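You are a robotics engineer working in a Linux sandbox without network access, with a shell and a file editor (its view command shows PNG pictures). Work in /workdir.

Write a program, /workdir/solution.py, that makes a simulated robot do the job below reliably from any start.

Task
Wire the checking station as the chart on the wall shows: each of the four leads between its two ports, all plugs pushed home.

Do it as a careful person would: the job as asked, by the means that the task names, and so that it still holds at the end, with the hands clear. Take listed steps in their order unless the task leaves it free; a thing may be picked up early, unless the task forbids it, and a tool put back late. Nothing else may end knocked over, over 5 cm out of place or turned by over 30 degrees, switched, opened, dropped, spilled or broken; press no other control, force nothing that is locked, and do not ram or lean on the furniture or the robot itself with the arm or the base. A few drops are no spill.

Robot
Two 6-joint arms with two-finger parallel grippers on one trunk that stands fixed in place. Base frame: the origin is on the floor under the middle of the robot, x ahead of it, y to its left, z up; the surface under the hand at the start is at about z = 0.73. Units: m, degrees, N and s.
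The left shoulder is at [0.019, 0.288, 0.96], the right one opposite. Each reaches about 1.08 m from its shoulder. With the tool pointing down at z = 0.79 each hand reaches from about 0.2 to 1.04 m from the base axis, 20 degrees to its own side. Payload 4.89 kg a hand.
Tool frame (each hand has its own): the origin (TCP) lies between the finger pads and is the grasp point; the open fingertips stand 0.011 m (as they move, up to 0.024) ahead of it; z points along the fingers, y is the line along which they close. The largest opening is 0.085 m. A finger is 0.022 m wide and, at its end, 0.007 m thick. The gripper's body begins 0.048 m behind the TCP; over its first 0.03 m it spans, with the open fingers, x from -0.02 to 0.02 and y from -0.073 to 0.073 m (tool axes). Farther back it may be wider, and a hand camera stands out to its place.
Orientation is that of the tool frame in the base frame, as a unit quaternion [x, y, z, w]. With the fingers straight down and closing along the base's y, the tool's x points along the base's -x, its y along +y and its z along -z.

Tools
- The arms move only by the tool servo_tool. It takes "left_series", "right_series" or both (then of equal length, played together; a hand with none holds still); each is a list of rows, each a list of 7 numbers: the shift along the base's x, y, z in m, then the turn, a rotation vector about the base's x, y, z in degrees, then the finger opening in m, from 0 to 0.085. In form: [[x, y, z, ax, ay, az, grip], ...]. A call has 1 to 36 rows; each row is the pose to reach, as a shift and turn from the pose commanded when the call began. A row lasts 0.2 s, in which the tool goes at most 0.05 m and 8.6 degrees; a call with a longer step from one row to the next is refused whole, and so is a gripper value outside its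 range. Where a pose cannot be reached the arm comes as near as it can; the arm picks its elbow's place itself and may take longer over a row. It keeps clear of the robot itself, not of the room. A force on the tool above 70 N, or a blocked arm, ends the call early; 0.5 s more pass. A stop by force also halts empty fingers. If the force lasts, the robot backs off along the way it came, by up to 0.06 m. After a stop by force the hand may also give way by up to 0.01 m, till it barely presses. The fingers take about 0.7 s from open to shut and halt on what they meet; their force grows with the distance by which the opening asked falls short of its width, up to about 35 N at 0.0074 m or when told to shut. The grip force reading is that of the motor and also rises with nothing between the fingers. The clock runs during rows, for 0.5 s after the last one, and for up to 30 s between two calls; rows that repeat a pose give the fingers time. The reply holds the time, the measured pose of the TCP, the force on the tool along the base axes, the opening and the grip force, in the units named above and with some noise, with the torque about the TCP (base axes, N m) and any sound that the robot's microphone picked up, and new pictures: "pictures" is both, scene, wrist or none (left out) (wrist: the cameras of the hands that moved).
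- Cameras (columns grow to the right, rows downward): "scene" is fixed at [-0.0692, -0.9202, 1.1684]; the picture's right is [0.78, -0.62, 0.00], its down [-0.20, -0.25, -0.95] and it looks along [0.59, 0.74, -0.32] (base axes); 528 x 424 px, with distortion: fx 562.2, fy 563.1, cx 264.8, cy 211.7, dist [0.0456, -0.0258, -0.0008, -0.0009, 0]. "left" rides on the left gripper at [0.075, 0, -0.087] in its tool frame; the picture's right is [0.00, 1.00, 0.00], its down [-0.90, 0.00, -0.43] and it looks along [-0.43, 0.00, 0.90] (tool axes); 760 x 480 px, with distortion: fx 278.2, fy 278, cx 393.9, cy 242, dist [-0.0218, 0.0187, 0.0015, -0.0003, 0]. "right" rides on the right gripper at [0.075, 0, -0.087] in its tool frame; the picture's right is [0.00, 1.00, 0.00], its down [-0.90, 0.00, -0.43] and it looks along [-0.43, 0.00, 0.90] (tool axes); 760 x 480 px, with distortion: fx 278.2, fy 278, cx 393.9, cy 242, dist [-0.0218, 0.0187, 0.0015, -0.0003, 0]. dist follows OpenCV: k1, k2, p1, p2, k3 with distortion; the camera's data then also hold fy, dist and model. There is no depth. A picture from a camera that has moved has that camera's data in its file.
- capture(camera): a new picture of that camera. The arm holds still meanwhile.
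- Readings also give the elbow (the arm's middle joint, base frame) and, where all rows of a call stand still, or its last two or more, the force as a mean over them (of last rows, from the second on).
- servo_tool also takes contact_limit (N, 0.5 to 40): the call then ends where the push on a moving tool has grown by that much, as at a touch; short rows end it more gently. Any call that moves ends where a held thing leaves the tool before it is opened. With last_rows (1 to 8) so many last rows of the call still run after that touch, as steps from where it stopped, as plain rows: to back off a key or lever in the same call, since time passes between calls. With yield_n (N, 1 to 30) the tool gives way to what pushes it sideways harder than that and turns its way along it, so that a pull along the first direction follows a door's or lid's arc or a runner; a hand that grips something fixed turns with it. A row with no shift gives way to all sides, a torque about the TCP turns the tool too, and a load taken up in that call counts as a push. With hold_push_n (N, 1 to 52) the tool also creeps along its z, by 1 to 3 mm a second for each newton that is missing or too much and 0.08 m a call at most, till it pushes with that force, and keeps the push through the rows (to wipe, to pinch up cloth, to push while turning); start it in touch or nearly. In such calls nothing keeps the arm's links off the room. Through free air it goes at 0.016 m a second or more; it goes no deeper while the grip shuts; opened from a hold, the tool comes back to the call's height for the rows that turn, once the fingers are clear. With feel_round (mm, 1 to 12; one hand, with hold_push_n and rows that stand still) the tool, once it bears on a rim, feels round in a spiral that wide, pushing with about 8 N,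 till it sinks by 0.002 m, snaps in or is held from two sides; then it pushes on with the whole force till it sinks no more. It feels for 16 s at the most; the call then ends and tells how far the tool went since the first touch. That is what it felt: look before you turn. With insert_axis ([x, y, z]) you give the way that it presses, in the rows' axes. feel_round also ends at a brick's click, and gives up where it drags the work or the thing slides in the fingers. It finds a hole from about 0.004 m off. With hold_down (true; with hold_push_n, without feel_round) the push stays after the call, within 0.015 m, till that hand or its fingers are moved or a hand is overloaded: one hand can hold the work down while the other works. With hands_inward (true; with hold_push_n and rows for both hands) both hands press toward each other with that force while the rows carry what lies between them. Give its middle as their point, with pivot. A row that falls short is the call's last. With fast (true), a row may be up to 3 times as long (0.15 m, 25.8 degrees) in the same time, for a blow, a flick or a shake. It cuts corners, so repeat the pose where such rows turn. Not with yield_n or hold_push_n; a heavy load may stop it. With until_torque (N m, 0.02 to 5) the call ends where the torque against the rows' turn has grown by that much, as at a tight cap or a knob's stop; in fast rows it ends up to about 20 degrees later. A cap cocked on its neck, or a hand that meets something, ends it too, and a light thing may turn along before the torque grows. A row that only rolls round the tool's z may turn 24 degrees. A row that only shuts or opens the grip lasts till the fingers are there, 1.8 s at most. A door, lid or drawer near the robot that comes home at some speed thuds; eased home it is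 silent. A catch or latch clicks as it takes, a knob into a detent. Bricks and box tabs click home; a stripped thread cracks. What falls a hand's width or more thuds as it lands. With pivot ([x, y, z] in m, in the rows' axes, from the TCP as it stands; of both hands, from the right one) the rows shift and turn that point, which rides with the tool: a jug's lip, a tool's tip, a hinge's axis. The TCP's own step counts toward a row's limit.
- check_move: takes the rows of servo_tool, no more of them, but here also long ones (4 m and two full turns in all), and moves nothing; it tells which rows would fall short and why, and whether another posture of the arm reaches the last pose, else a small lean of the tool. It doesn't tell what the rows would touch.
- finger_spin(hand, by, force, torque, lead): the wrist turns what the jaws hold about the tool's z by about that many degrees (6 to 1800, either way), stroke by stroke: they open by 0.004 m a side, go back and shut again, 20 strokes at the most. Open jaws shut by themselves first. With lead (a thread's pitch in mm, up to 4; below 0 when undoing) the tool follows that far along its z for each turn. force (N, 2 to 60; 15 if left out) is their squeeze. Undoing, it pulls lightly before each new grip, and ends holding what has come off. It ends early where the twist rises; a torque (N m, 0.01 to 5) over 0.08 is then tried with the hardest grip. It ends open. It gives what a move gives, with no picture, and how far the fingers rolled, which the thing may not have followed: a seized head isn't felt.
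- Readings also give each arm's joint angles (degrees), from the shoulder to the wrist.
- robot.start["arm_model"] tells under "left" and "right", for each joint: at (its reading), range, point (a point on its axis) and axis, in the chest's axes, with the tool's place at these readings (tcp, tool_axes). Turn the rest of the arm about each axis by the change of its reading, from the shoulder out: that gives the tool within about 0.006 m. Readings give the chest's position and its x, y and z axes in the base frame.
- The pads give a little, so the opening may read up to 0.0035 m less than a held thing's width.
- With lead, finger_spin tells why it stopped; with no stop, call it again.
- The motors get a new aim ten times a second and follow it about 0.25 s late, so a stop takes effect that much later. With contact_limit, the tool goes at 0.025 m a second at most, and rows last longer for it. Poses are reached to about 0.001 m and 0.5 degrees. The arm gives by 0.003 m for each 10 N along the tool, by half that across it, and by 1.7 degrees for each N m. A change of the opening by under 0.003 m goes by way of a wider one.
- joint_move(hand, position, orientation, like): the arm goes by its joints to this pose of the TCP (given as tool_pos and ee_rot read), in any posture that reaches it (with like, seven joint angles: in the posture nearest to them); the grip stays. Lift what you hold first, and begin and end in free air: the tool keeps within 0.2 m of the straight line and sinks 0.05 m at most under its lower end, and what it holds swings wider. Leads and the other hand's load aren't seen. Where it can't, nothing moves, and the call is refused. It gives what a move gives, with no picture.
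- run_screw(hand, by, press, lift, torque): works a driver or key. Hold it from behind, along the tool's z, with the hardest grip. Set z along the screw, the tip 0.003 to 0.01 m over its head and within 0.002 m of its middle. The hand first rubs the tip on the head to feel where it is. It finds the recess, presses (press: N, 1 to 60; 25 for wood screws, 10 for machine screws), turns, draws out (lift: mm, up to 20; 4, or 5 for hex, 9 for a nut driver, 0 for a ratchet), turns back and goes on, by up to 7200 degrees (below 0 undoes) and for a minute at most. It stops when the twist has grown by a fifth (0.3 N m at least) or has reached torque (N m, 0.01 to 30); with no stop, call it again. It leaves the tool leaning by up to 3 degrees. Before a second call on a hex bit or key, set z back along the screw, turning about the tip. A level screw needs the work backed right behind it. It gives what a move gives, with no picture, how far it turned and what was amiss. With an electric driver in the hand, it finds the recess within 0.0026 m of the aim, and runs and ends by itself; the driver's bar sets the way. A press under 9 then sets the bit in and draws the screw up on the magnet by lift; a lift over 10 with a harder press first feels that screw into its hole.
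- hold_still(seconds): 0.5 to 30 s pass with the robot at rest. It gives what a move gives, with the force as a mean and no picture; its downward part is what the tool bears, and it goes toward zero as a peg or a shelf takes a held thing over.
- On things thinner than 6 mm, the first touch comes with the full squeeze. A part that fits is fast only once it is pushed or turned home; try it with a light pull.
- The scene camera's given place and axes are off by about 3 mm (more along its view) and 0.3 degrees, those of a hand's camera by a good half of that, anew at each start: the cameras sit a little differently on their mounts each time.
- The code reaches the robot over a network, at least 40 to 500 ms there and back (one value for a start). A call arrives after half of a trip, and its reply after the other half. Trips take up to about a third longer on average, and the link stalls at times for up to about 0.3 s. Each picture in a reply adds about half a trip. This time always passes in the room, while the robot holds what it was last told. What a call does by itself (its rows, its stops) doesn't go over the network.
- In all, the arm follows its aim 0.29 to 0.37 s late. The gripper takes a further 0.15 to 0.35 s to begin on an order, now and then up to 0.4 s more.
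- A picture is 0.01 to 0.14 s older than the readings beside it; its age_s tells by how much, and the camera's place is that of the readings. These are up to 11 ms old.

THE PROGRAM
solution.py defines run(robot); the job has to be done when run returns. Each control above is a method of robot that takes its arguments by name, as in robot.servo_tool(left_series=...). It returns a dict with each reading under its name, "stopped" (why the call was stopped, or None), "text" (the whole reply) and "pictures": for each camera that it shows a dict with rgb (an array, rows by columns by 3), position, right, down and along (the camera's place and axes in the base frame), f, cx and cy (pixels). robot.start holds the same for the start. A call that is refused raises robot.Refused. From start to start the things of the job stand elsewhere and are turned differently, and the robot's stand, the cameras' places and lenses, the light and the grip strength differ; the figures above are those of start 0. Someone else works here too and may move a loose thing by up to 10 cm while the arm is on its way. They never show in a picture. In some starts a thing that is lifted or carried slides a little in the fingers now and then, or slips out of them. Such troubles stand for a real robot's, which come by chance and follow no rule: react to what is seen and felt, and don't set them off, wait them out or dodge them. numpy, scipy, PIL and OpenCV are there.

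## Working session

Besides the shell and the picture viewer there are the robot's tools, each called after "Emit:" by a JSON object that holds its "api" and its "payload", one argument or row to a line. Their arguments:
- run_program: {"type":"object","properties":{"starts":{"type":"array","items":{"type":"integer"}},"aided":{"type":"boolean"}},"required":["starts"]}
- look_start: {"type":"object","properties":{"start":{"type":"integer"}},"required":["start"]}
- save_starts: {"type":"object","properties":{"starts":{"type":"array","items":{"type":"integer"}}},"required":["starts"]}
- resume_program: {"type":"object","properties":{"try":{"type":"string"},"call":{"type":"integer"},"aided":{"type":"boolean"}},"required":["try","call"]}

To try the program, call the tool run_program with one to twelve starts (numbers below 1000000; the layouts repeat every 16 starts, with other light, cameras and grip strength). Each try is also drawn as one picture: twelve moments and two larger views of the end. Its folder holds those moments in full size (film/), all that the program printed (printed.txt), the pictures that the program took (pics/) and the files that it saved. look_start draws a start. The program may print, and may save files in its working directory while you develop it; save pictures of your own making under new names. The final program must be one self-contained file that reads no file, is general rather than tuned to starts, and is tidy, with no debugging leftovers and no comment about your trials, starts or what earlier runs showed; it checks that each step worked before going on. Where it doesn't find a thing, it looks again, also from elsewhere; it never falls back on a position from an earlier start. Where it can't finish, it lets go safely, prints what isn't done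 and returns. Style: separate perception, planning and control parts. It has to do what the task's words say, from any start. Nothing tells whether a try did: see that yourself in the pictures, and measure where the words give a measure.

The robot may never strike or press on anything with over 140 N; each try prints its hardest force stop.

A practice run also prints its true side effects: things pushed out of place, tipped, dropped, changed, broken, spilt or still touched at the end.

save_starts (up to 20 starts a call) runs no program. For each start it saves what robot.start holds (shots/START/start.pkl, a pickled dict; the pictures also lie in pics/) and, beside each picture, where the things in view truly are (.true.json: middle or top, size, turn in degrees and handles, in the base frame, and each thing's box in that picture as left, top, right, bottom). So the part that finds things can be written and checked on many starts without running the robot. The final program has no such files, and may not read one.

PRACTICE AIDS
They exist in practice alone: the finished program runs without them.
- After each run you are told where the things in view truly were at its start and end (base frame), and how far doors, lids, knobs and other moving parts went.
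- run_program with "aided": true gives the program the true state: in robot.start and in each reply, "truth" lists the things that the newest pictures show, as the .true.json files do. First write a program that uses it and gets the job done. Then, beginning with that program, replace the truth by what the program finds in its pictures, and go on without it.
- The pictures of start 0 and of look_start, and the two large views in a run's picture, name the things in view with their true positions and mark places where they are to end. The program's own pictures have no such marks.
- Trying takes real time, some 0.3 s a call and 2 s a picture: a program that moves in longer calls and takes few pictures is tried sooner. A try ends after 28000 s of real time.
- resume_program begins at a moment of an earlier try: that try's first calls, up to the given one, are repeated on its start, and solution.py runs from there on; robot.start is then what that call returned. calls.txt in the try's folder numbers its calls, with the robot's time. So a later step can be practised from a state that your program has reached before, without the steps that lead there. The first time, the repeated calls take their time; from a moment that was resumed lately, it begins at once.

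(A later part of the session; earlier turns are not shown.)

View /tmp/m0.png

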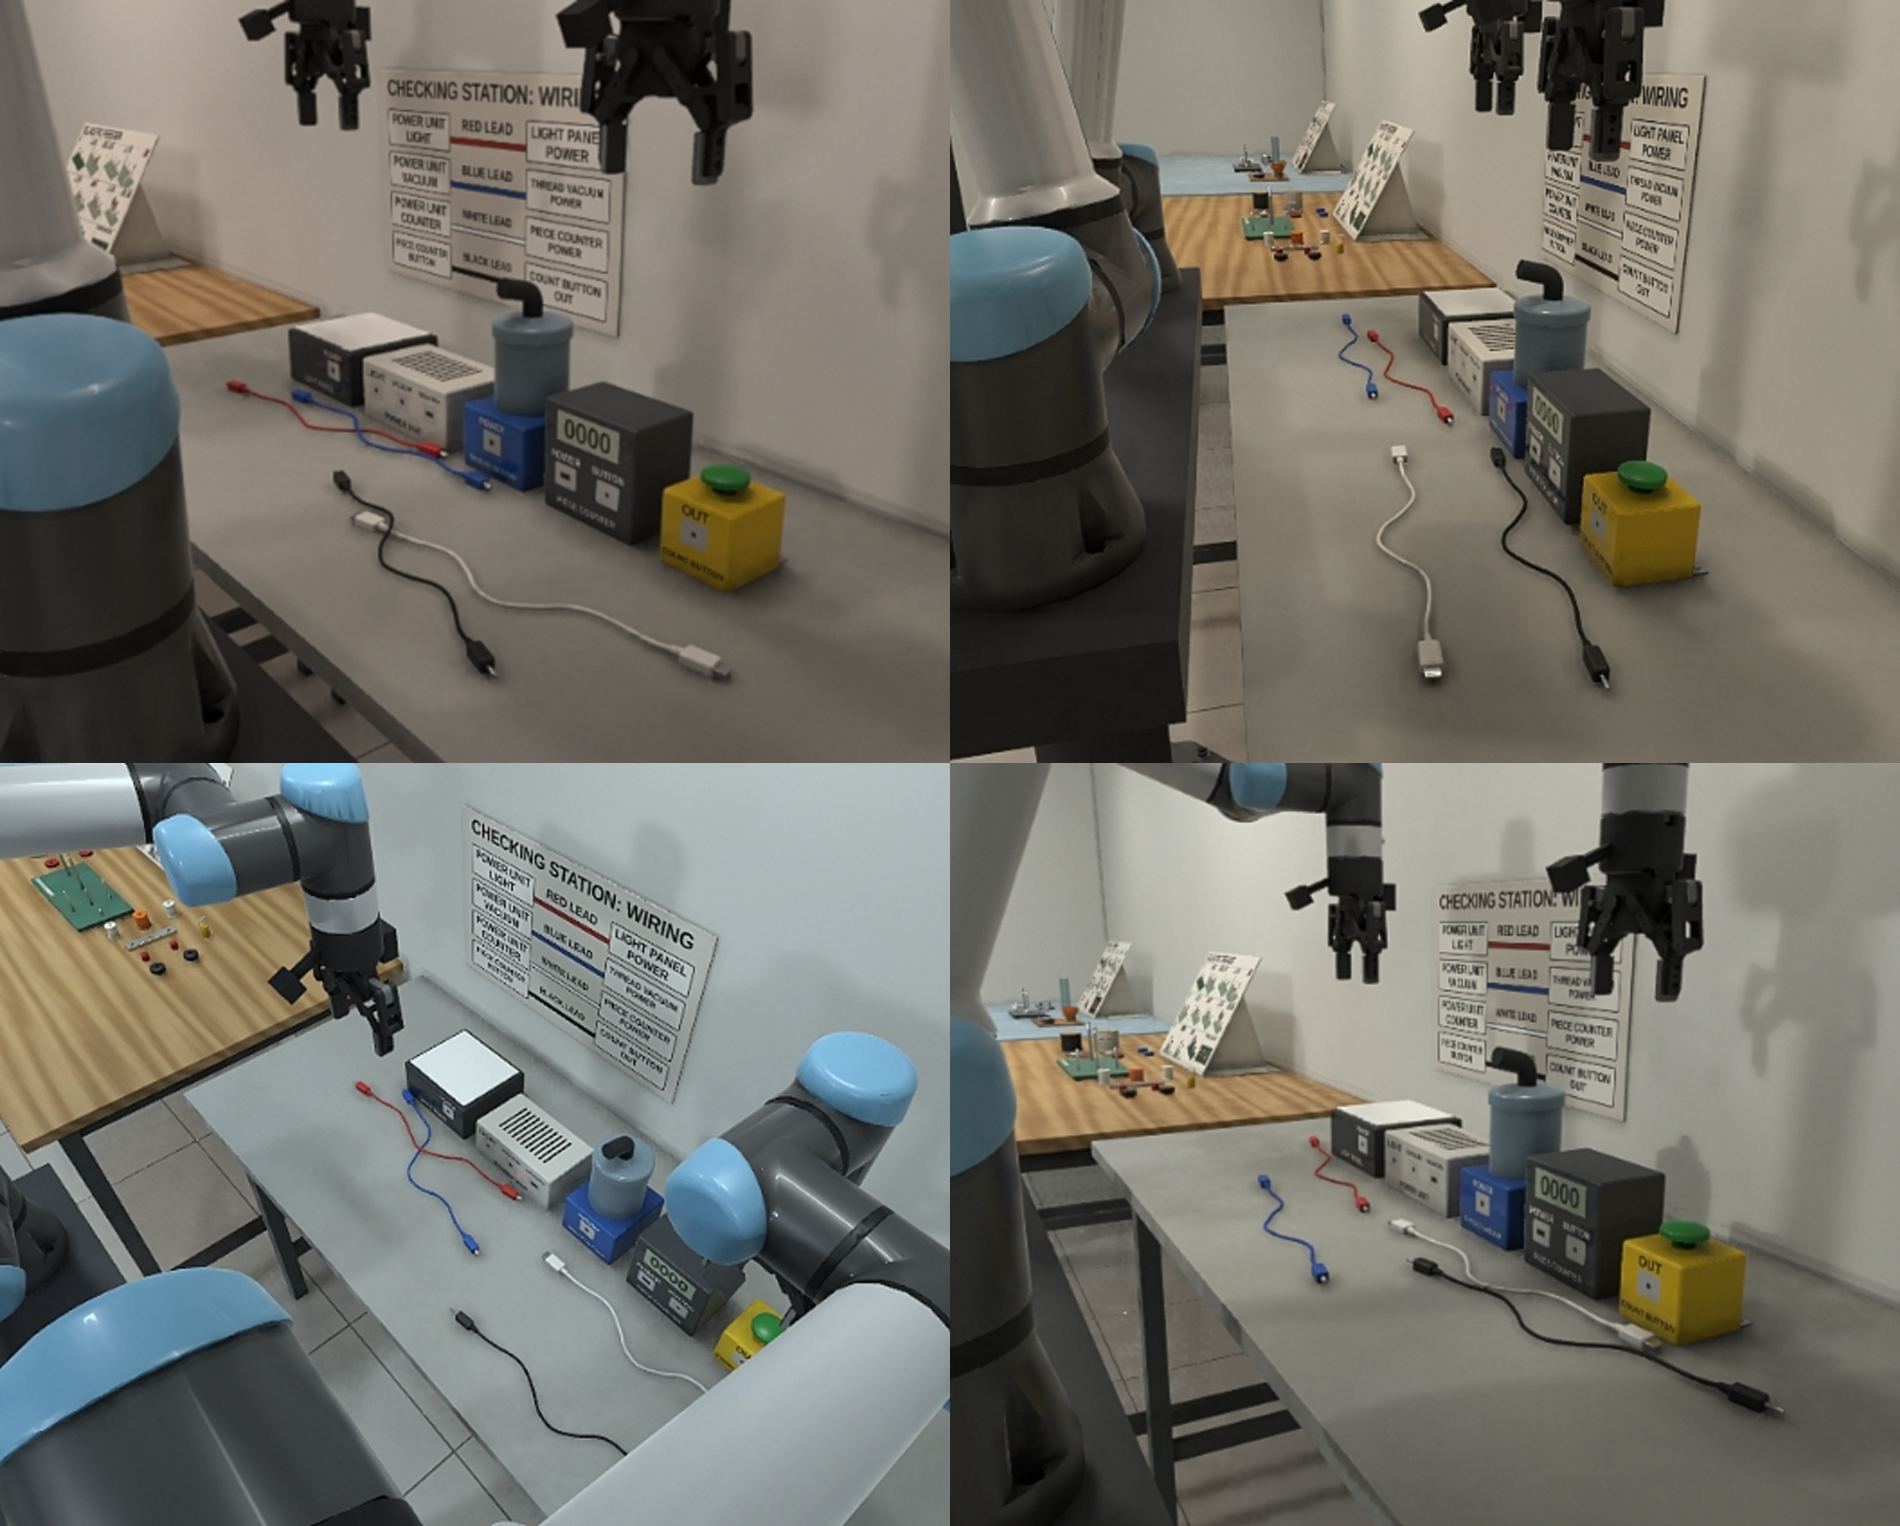

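View /tmp/m1.png

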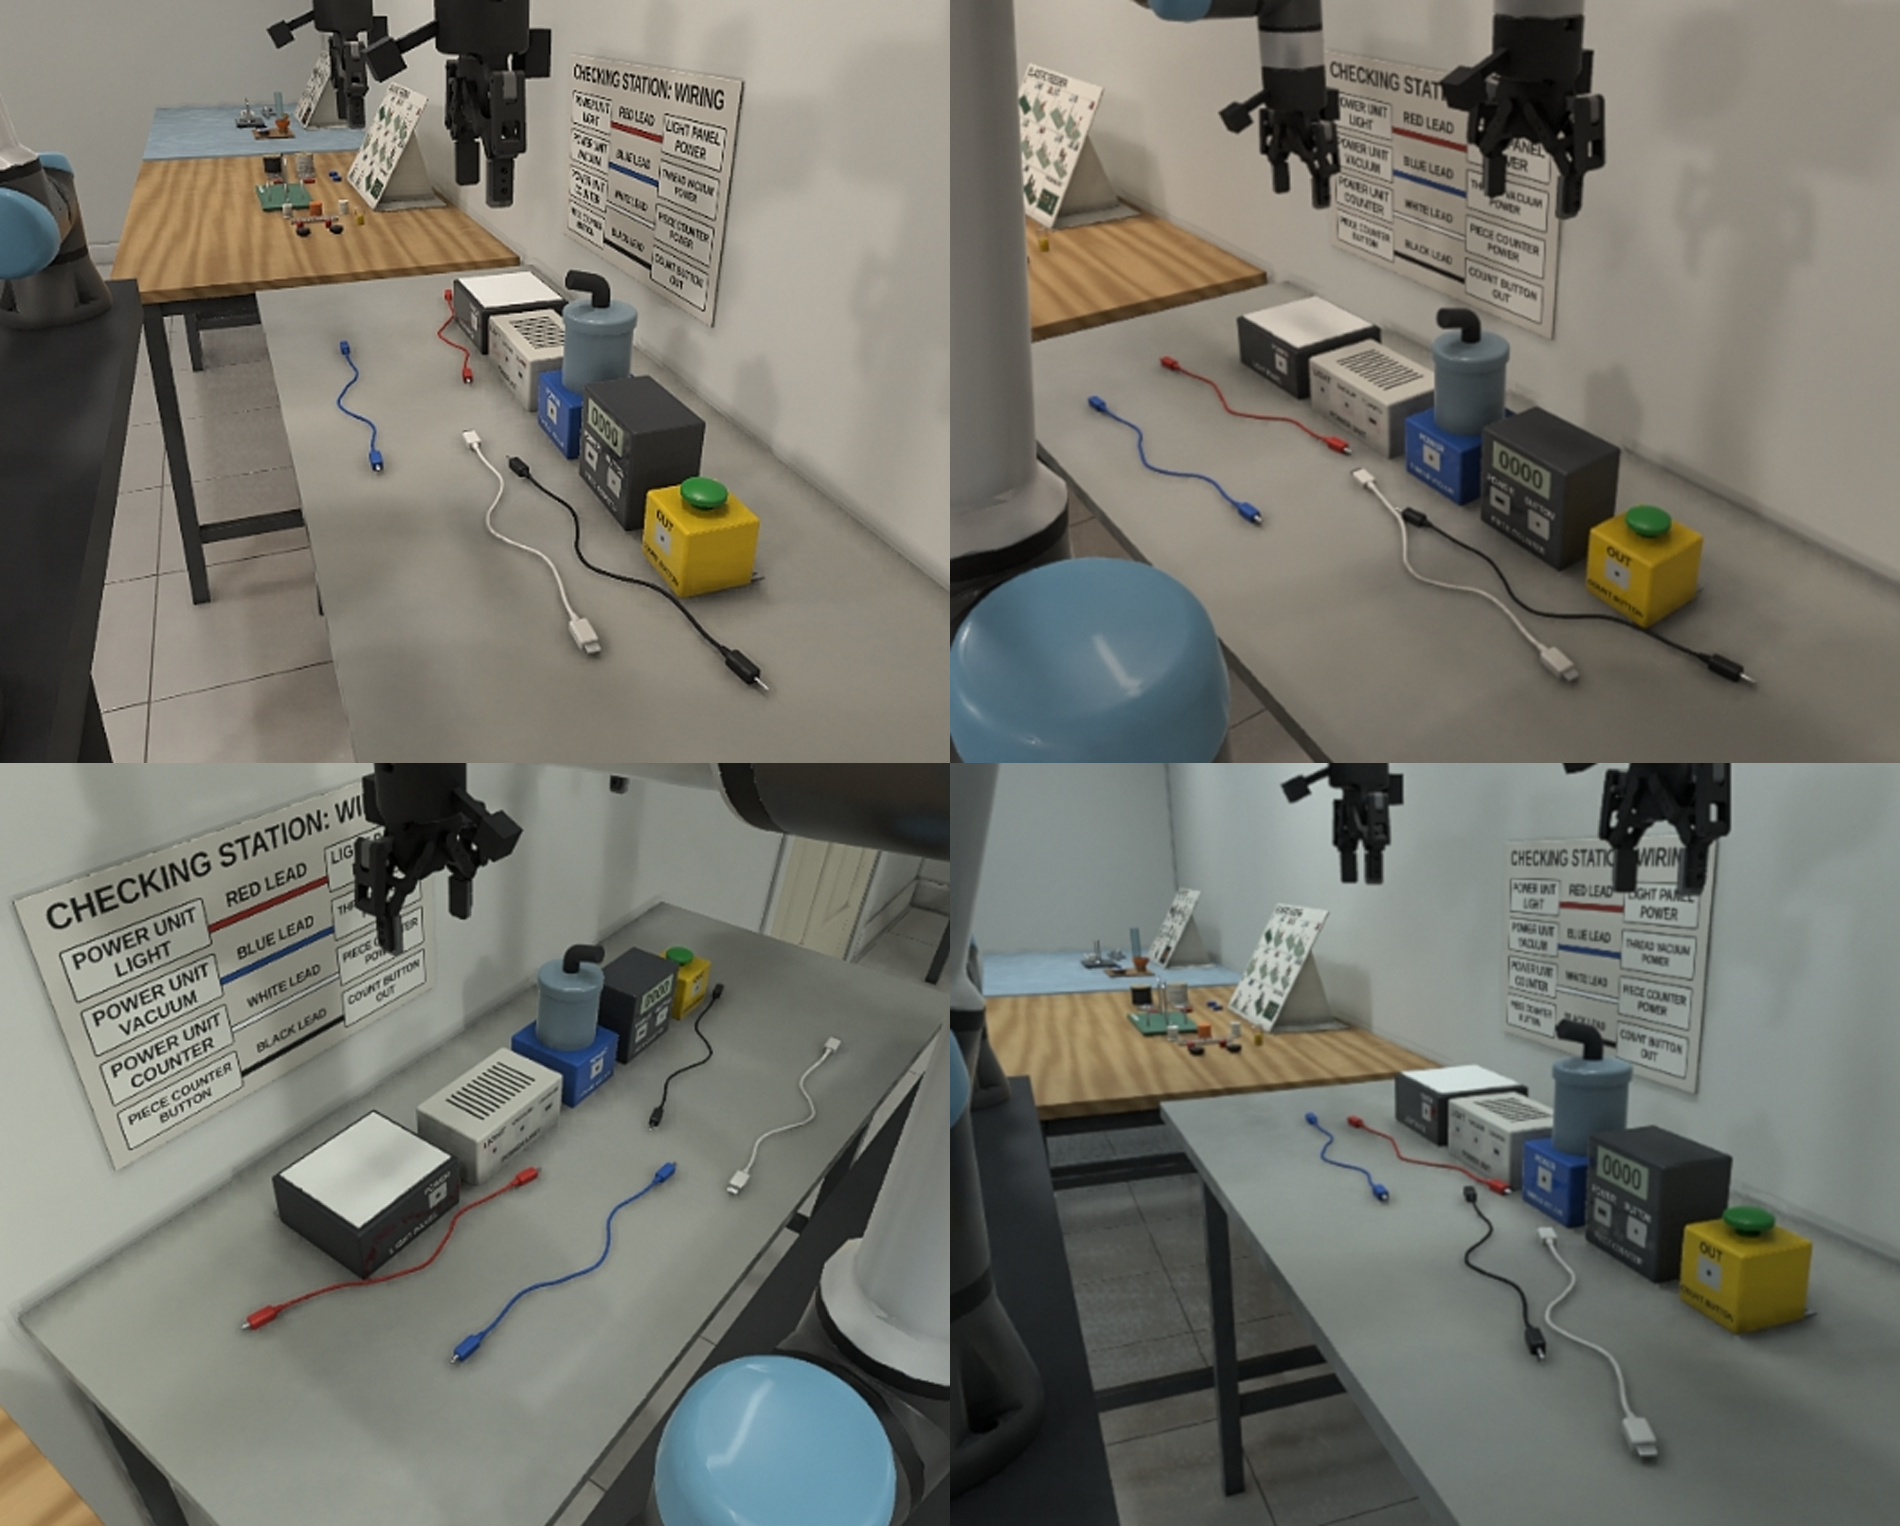

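View /tmp/m2.png

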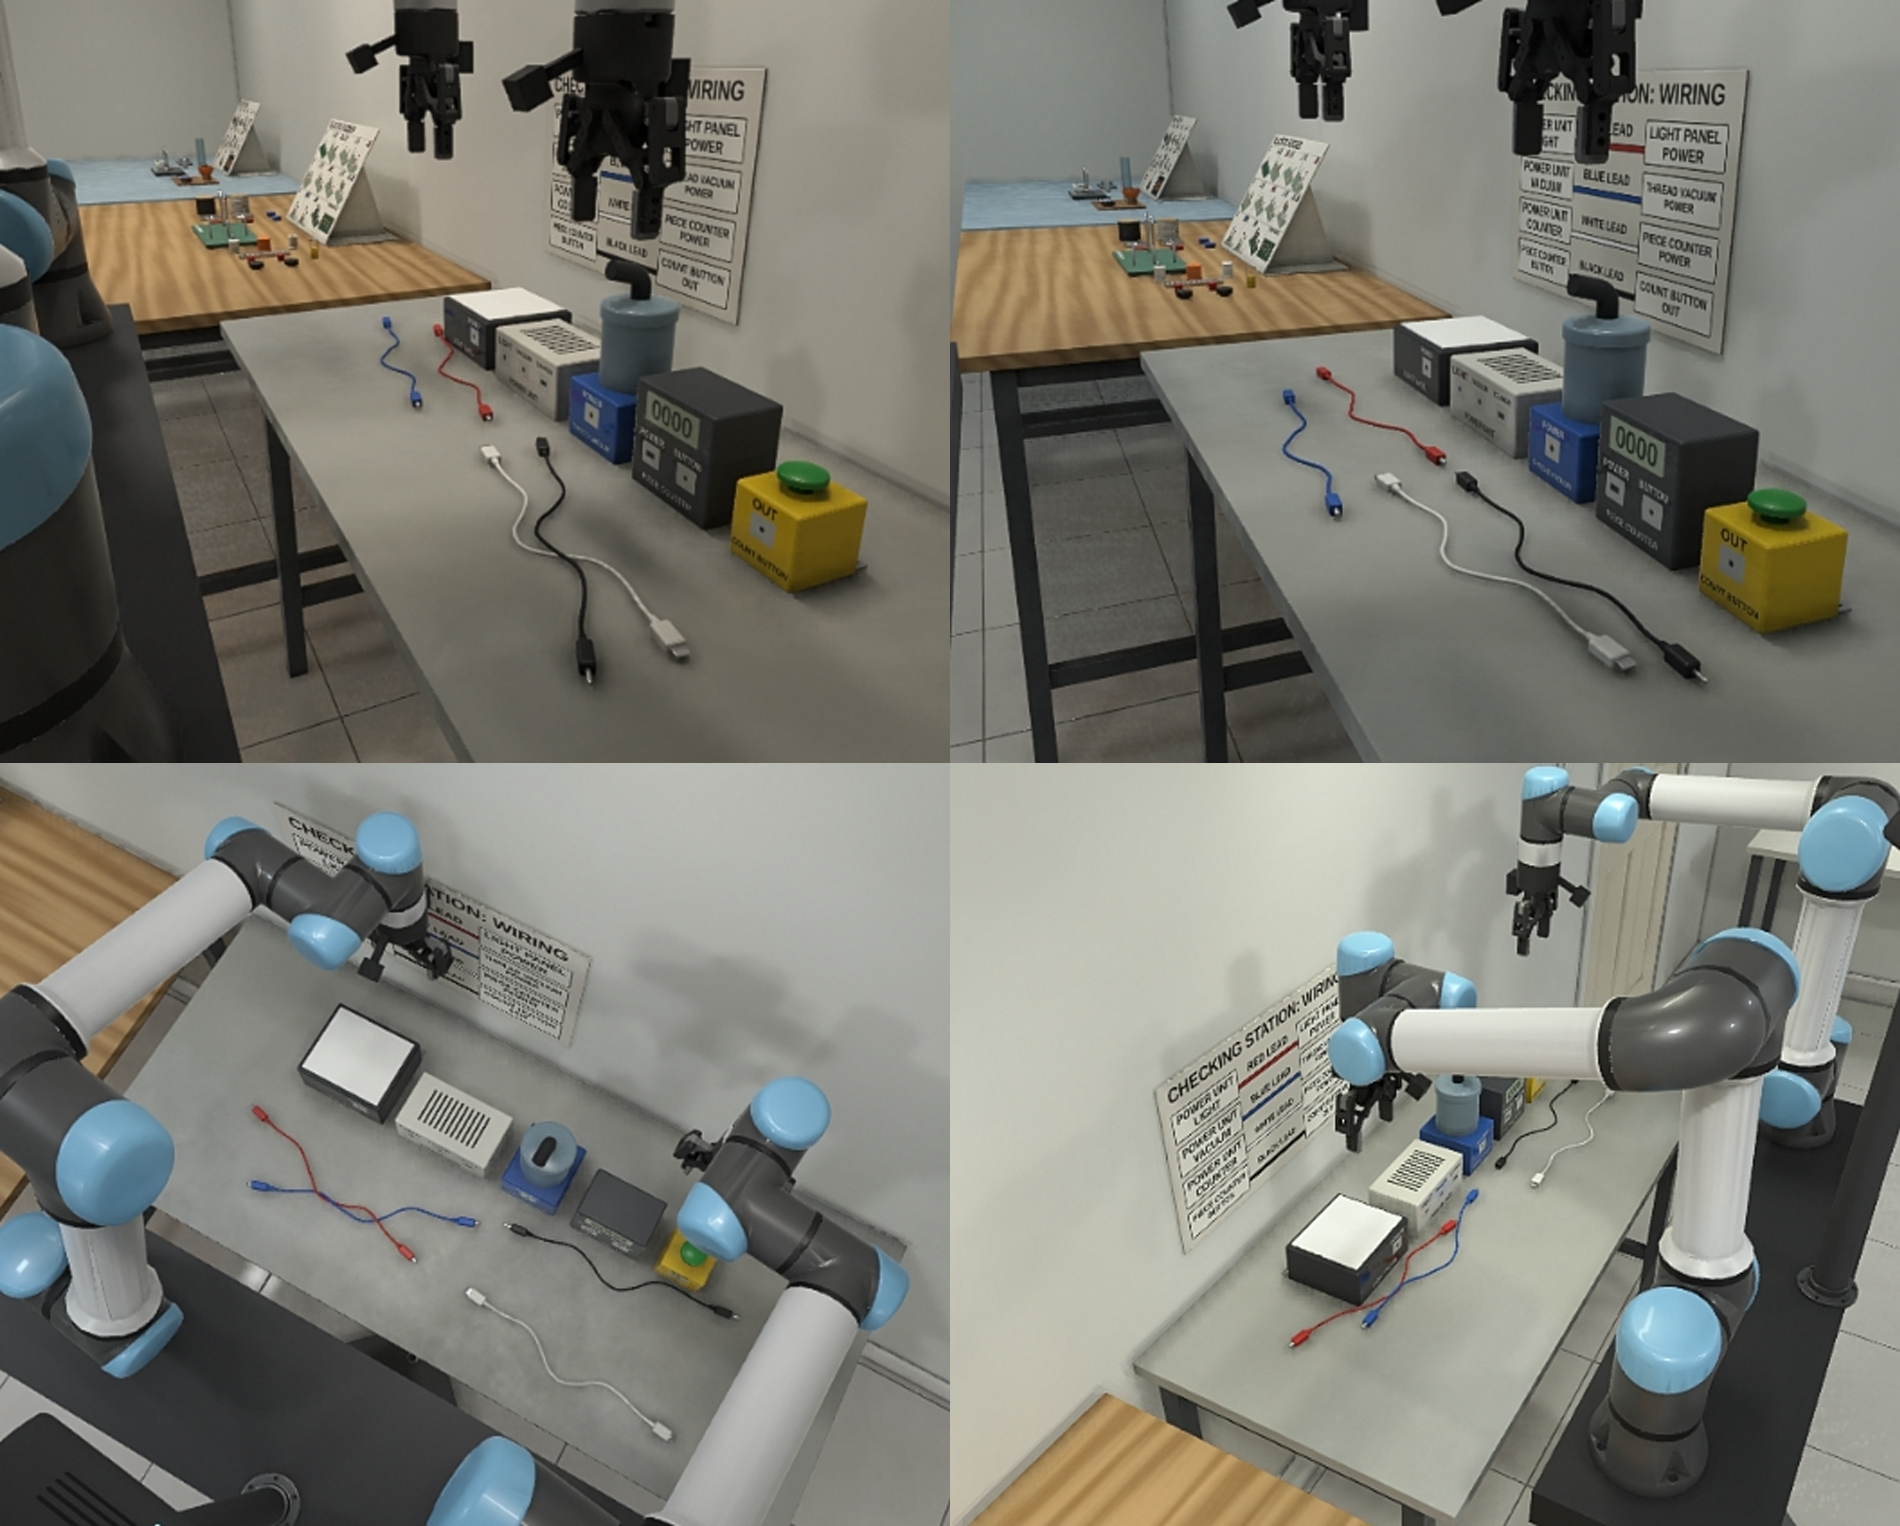

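View /tmp/m3.png

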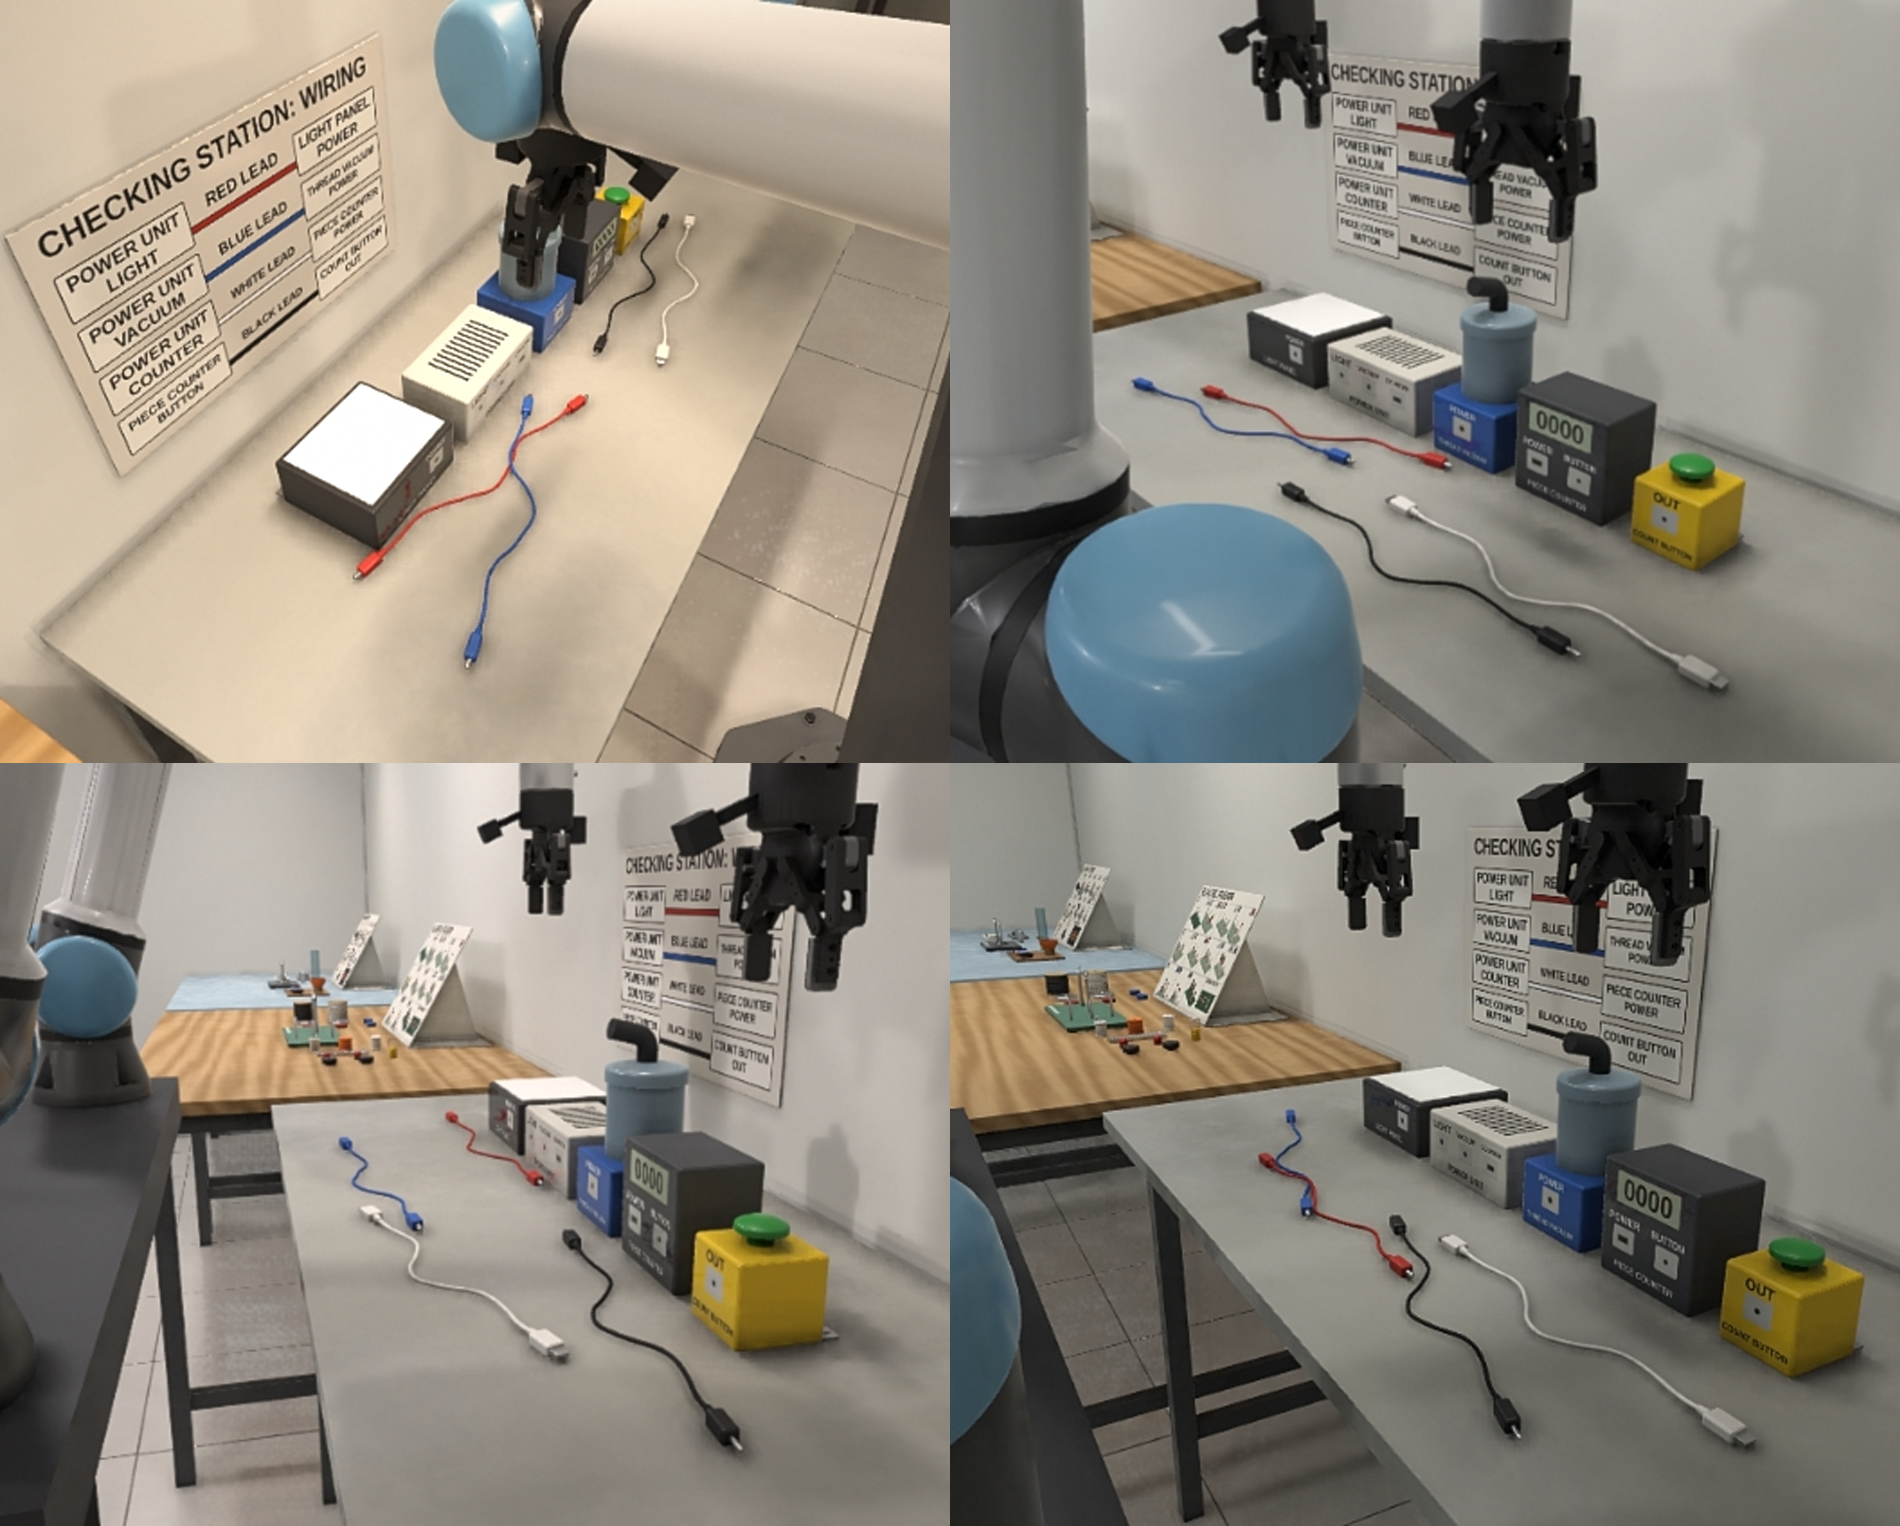

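```bash
cd /workdir; python3 -c "
import json,pickle,numpy as np
for i in range(16):
    d=pickle.load(open(f'shots/{i}/start.pkl','rb'))
    T={}
    for c in ['scene','left','right']:
        for t in json.load(open(f'shots/{i}/pics/000_{c}.true.json'))['things']:
            T[(t['name'],tuple(t['centre']))]=t
    print(i,d['left_tool_pos'],d['right_tool_pos'],d['chest position'],'f',d['pictures']['left']['f'],d['pictures']['right']['f'],d['pictures']['left']['rgb'].shape, d['arm_model']['left']['point'][0])
    print('   ',' '.join(f\"{k[0].split()[0]}({k[1][0]:.3f},{k[1][1]:.3f},{k[1][2]:.3f},{t['yaw']:.0f})\" for k,t in sorted(T.items()) if 'plug' in k[0]))
    print('   ',set(k[0] for k in T if 'lead' not in k[0]), set(tuple(t['size']) for k,t in T.items() if 'plug' in k[0]))
"
python3 -c "
import cv2,numpy as np
ims=[np.hstack([cv2.imread(f'shots/{i}/pics/000_{c}.png')[:330] for c in ['right','left']]) for i in range(16)]
cv2.imwrite('/tmp/w0.png',np.vstack(ims[1:6]))
"
```

```text
0 [0.5464, 0.1267, 1.0868] [0.5221, -0.3974, 1.0805] [-0.0, 0.0002, 0.9601] f 278.2 278.2 (480, 760, 3) [0.06, 0.42, 0.0]
    black(0.334,-0.417,0.736,166) black(0.423,-0.072,0.736,-14) blue(0.522,0.188,0.736,7) blue(0.531,-0.163,0.736,-178) red(0.474,0.276,0.736,11) red(0.544,-0.068,0.736,-169) white(0.394,-0.174,0.735,11) white(0.459,-0.519,0.735,-169)
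    set() {(0.017, 0.011, 0.047), (0.013, 0.013, 0.052), (0.013, 0.013, 0.048)}
1 [0.5562, 0.068, 1.0956] [0.4939, -0.3675, 1.0852] [0.0, -0.0, 0.9598] f 278.2 278.2 (480, 760, 3) [0.06, 0.42, 0.0]
    black(0.449,-0.562,0.736,174) black(0.486,-0.208,0.736,-6) blue(0.385,0.026,0.736,177) blue(0.401,0.377,0.736,-3) red(0.428,0.271,0.736,5) red(0.459,-0.079,0.736,-175) white(0.334,-0.525,0.735,172) white(0.381,-0.177,0.735,-8)
    set() {(0.017, 0.011, 0.047), (0.013, 0.013, 0.052), (0.013, 0.013, 0.048)}
2 [0.5265, 0.1922, 1.0923] [0.6284, -0.3159, 1.0247] [0.0, 0.0001, 0.9599] f 278.2 278.2 (480, 760, 3) [0.06, 0.42, 0.0]
    black(0.487,-0.037,0.736,6) black(0.522,-0.391,0.736,-174) blue(0.576,0.051,0.736,172) blue(0.695,0.362,0.736,-14) red(0.647,0.433,0.736,7) red(0.686,0.086,0.736,-170) white(0.648,-0.056,0.735,1) white(0.654,-0.407,0.735,-179)
    set() {(0.017, 0.011, 0.047), (0.013, 0.013, 0.052), (0.013, 0.013, 0.048)}
3 [0.6151, 0.2939, 1.0053] [0.6764, -0.2063, 1.0154] [-0.0, -0.0001, 0.9601] f 278.2 278.2 (480, 760, 3) [0.06, 0.42, 0.0]
    black(0.501,-0.118,0.736,14) black(0.586,-0.463,0.736,-166) blue(0.401,-0.086,0.736,170) blue(0.461,0.261,0.736,-10) red(0.533,0.104,0.736,168) red(0.606,0.447,0.736,-12) white(0.540,0.006,0.735,7) white(0.583,-0.342,0.735,-173)
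    set() {(0.017, 0.011, 0.047), (0.013, 0.013, 0.052), (0.013, 0.013, 0.048)}
4 [0.4892, 0.2735, 1.0779] [0.5242, -0.1977, 1.0789] [-0.0, -0.0, 0.9601] f 278.2 278.2 (480, 760, 3) [0.06, 0.42, 0.0]
    black(0.593,-0.112,0.736,11) black(0.659,-0.462,0.736,-169) blue(0.441,-0.050,0.736,177) blue(0.461,0.301,0.736,-3) red(0.610,0.146,0.736,169) red(0.678,0.492,0.736,-15) white(0.553,-0.386,0.735,179) white(0.562,-0.035,0.735,-1)
    set() {(0.017, 0.011, 0.047), (0.013, 0.013, 0.052), (0.013, 0.013, 0.048)}
5 [0.5906, 0.2424, 1.0039] [0.5717, -0.1778, 1.0908] [-0.0001, -0.0001, 0.96] f 278.2 278.2 (480, 760, 3) [0.06, 0.42, 0.0]
    black(0.499,-0.097,0.736,11) black(0.566,-0.447,0.736,-169) blue(0.341,0.370,0.736,4) blue(0.367,0.020,0.736,-176) red(0.470,0.428,0.736,9) red(0.523,0.081,0.736,-171) white(0.459,-0.349,0.735,173) white(0.504,-0.001,0.735,-7)
    set() {(0.017, 0.011, 0.047), (0.013, 0.013, 0.052), (0.013, 0.013, 0.048)}
6 [0.5289, 0.186, 1.0863] [0.5895, -0.2723, 1.0932] [0.0002, 0.0001, 0.9599] f 278.2 278.2 (480, 760, 3) [0.06, 0.42, 0.0]
    black(0.408,-0.110,0.736,15) black(0.501,-0.454,0.736,-165) blue(0.344,-0.026,0.736,177) blue(0.363,0.325,0.736,-3) red(0.469,0.090,0.736,167) red(0.548,0.432,0.736,-13) white(0.269,-0.071,0.735,5) white(0.300,-0.421,0.735,-175)
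    set() {(0.017, 0.011, 0.047), (0.013, 0.013, 0.052), (0.013, 0.013, 0.048)}
7 [0.5738, 0.2291, 1.0866] [0.6642, -0.2613, 1.0864] [0.0, -0.0001, 0.9599] f 278.2 278.2 (480, 760, 3) [0.06, 0.42, 0.0]
    black(0.496,-0.369,0.736,162) black(0.604,-0.030,0.736,-18) blue(0.511,0.016,0.736,176) blue(0.536,0.367,0.736,-4) red(0.590,0.322,0.736,9) red(0.645,-0.025,0.736,-171) white(0.495,-0.506,0.735,159) white(0.620,-0.178,0.735,-21)
    set() {(0.017, 0.011, 0.047), (0.013, 0.013, 0.052), (0.013, 0.013, 0.048)}
8 [0.5213, 0.206, 1.0429] [0.5203, -0.2086, 1.021] [0.0, 0.0001, 0.9599] f 278.2 278.2 (480, 760, 3) [0.06, 0.42, 0.0]
    black(0.409,-0.373,0.736,155) black(0.553,-0.043,0.736,-20) blue(0.473,0.149,0.736,168) blue(0.549,0.492,0.736,-12) red(0.536,0.072,0.736,168) red(0.610,0.416,0.736,-12) white(0.479,-0.375,0.735,173) white(0.491,-0.038,0.735,-8)
    set() {(0.017, 0.011, 0.047), (0.013, 0.013, 0.052), (0.013, 0.013, 0.048)}
9 [0.5685, 0.2959, 1.0878] [0.5965, -0.1838, 1.0767] [-0.0, -0.0002, 0.96] f 278.2 278.2 (480, 760, 3) [0.06, 0.42, 0.0]
    black(0.626,-0.332,0.736,180) black(0.627,0.023,0.736,0) blue(0.486,0.017,0.736,171) blue(0.539,0.365,0.736,-9) red(0.612,0.452,0.736,3) red(0.627,0.100,0.736,-178) white(0.554,0.050,0.735,5) white(0.587,-0.299,0.735,-175)
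    set() {(0.017, 0.011, 0.047), (0.013, 0.013, 0.052), (0.013, 0.013, 0.048)}
10 [0.6792, 0.1997, 1.0143] [0.5753, -0.3424, 1.0677] [0.0, -0.0001, 0.9602] f 278.2 278.2 (480, 760, 3) [0.06, 0.42, 0.0]
    black(0.458,-0.119,0.736,7) black(0.500,-0.472,0.736,-173) blue(0.314,0.294,0.736,17) blue(0.428,-0.038,0.736,-160) red(0.335,0.023,0.737,167) red(0.421,0.363,0.736,-15) white(0.288,-0.463,0.735,173) white(0.328,-0.114,0.735,-7)
    set() {(0.017, 0.011, 0.047), (0.013, 0.013, 0.052), (0.013, 0.013, 0.048)}
11 [0.5671, 0.2609, 1.0327] [0.5618, -0.3079, 1.1072] [0.0001, 0.0, 0.9598] f 278.2 278.2 (480, 760, 3) [0.06, 0.42, 0.0]
    black(0.509,-0.475,0.736,178) black(0.521,-0.120,0.736,-2) blue(0.523,-0.005,0.736,180) blue(0.525,0.346,0.736,0) red(0.520,0.091,0.736,167) red(0.598,0.433,0.736,-13) white(0.427,-0.461,0.735,178) white(0.439,-0.111,0.735,-2)
    set() {(0.017, 0.011, 0.047), (0.013, 0.013, 0.052), (0.013, 0.013, 0.048)}
12 [0.5495, 0.1111, 1.0783] [0.5811, -0.2958, 1.0328] [0.0001, -0.0001, 0.9601] f 278.2 278.2 (480, 760, 3) [0.06, 0.42, 0.0]
    black(0.591,-0.168,0.736,7) black(0.635,-0.521,0.736,-173) blue(0.504,0.324,0.736,15) blue(0.620,-0.005,0.737,-161) red(0.567,-0.043,0.736,165) red(0.652,0.300,0.736,-10) white(0.508,-0.199,0.735,15) white(0.596,-0.539,0.735,-166)
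    set() {(0.017, 0.011, 0.047), (0.013, 0.013, 0.052), (0.013, 0.013, 0.048)}
13 [0.6919, 0.4112, 1.0651] [0.5421, -0.1429, 1.0416] [-0.0001, 0.0001, 0.9598] f 278.2 278.2 (480, 760, 3) [0.06, 0.42, 0.0]
    black(0.417,0.055,0.736,2) black(0.429,-0.301,0.736,-178) blue(0.442,0.432,0.736,10) blue(0.503,0.086,0.736,-170) red(0.496,0.346,0.736,13) red(0.576,0.003,0.736,-167) white(0.484,-0.399,0.735,180) white(0.484,-0.048,0.735,0)
    set() {(0.017, 0.011, 0.047), (0.013, 0.013, 0.052), (0.013, 0.013, 0.048)}
14 [0.6875, 0.3773, 1.049] [0.6692, -0.2944, 1.0066] [0.0001, -0.0, 0.96] f 278.2 278.2 (480, 760, 3) [0.06, 0.42, 0.0]
    black(0.542,-0.470,0.736,177) black(0.563,-0.115,0.736,-3) blue(0.389,0.324,0.736,6) blue(0.422,-0.026,0.736,-175) red(0.564,0.447,0.736,4) red(0.590,0.096,0.736,-176) white(0.383,0.014,0.735,15) white(0.471,-0.326,0.735,-166)
    set() {(0.017, 0.011, 0.047), (0.013, 0.013, 0.052), (0.013, 0.013, 0.048)}
15 [0.6142, 0.3012, 1.0252] [0.6034, -0.1541, 1.0475] [0.0, 0.0, 0.9599] f 278.2 278.2 (480, 760, 3) [0.06, 0.42, 0.0]
    black(0.434,-0.258,0.736,165) black(0.527,0.085,0.736,-15) blue(0.463,0.179,0.736,161) blue(0.578,0.511,0.736,-19) red(0.480,0.346,0.736,0) red(0.483,-0.006,0.736,-180) white(0.554,0.012,0.735,1) white(0.562,-0.339,0.735,-179)
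    set() {(0.017, 0.011, 0.047), (0.013, 0.013, 0.052), (0.013, 0.013, 0.048)}
```

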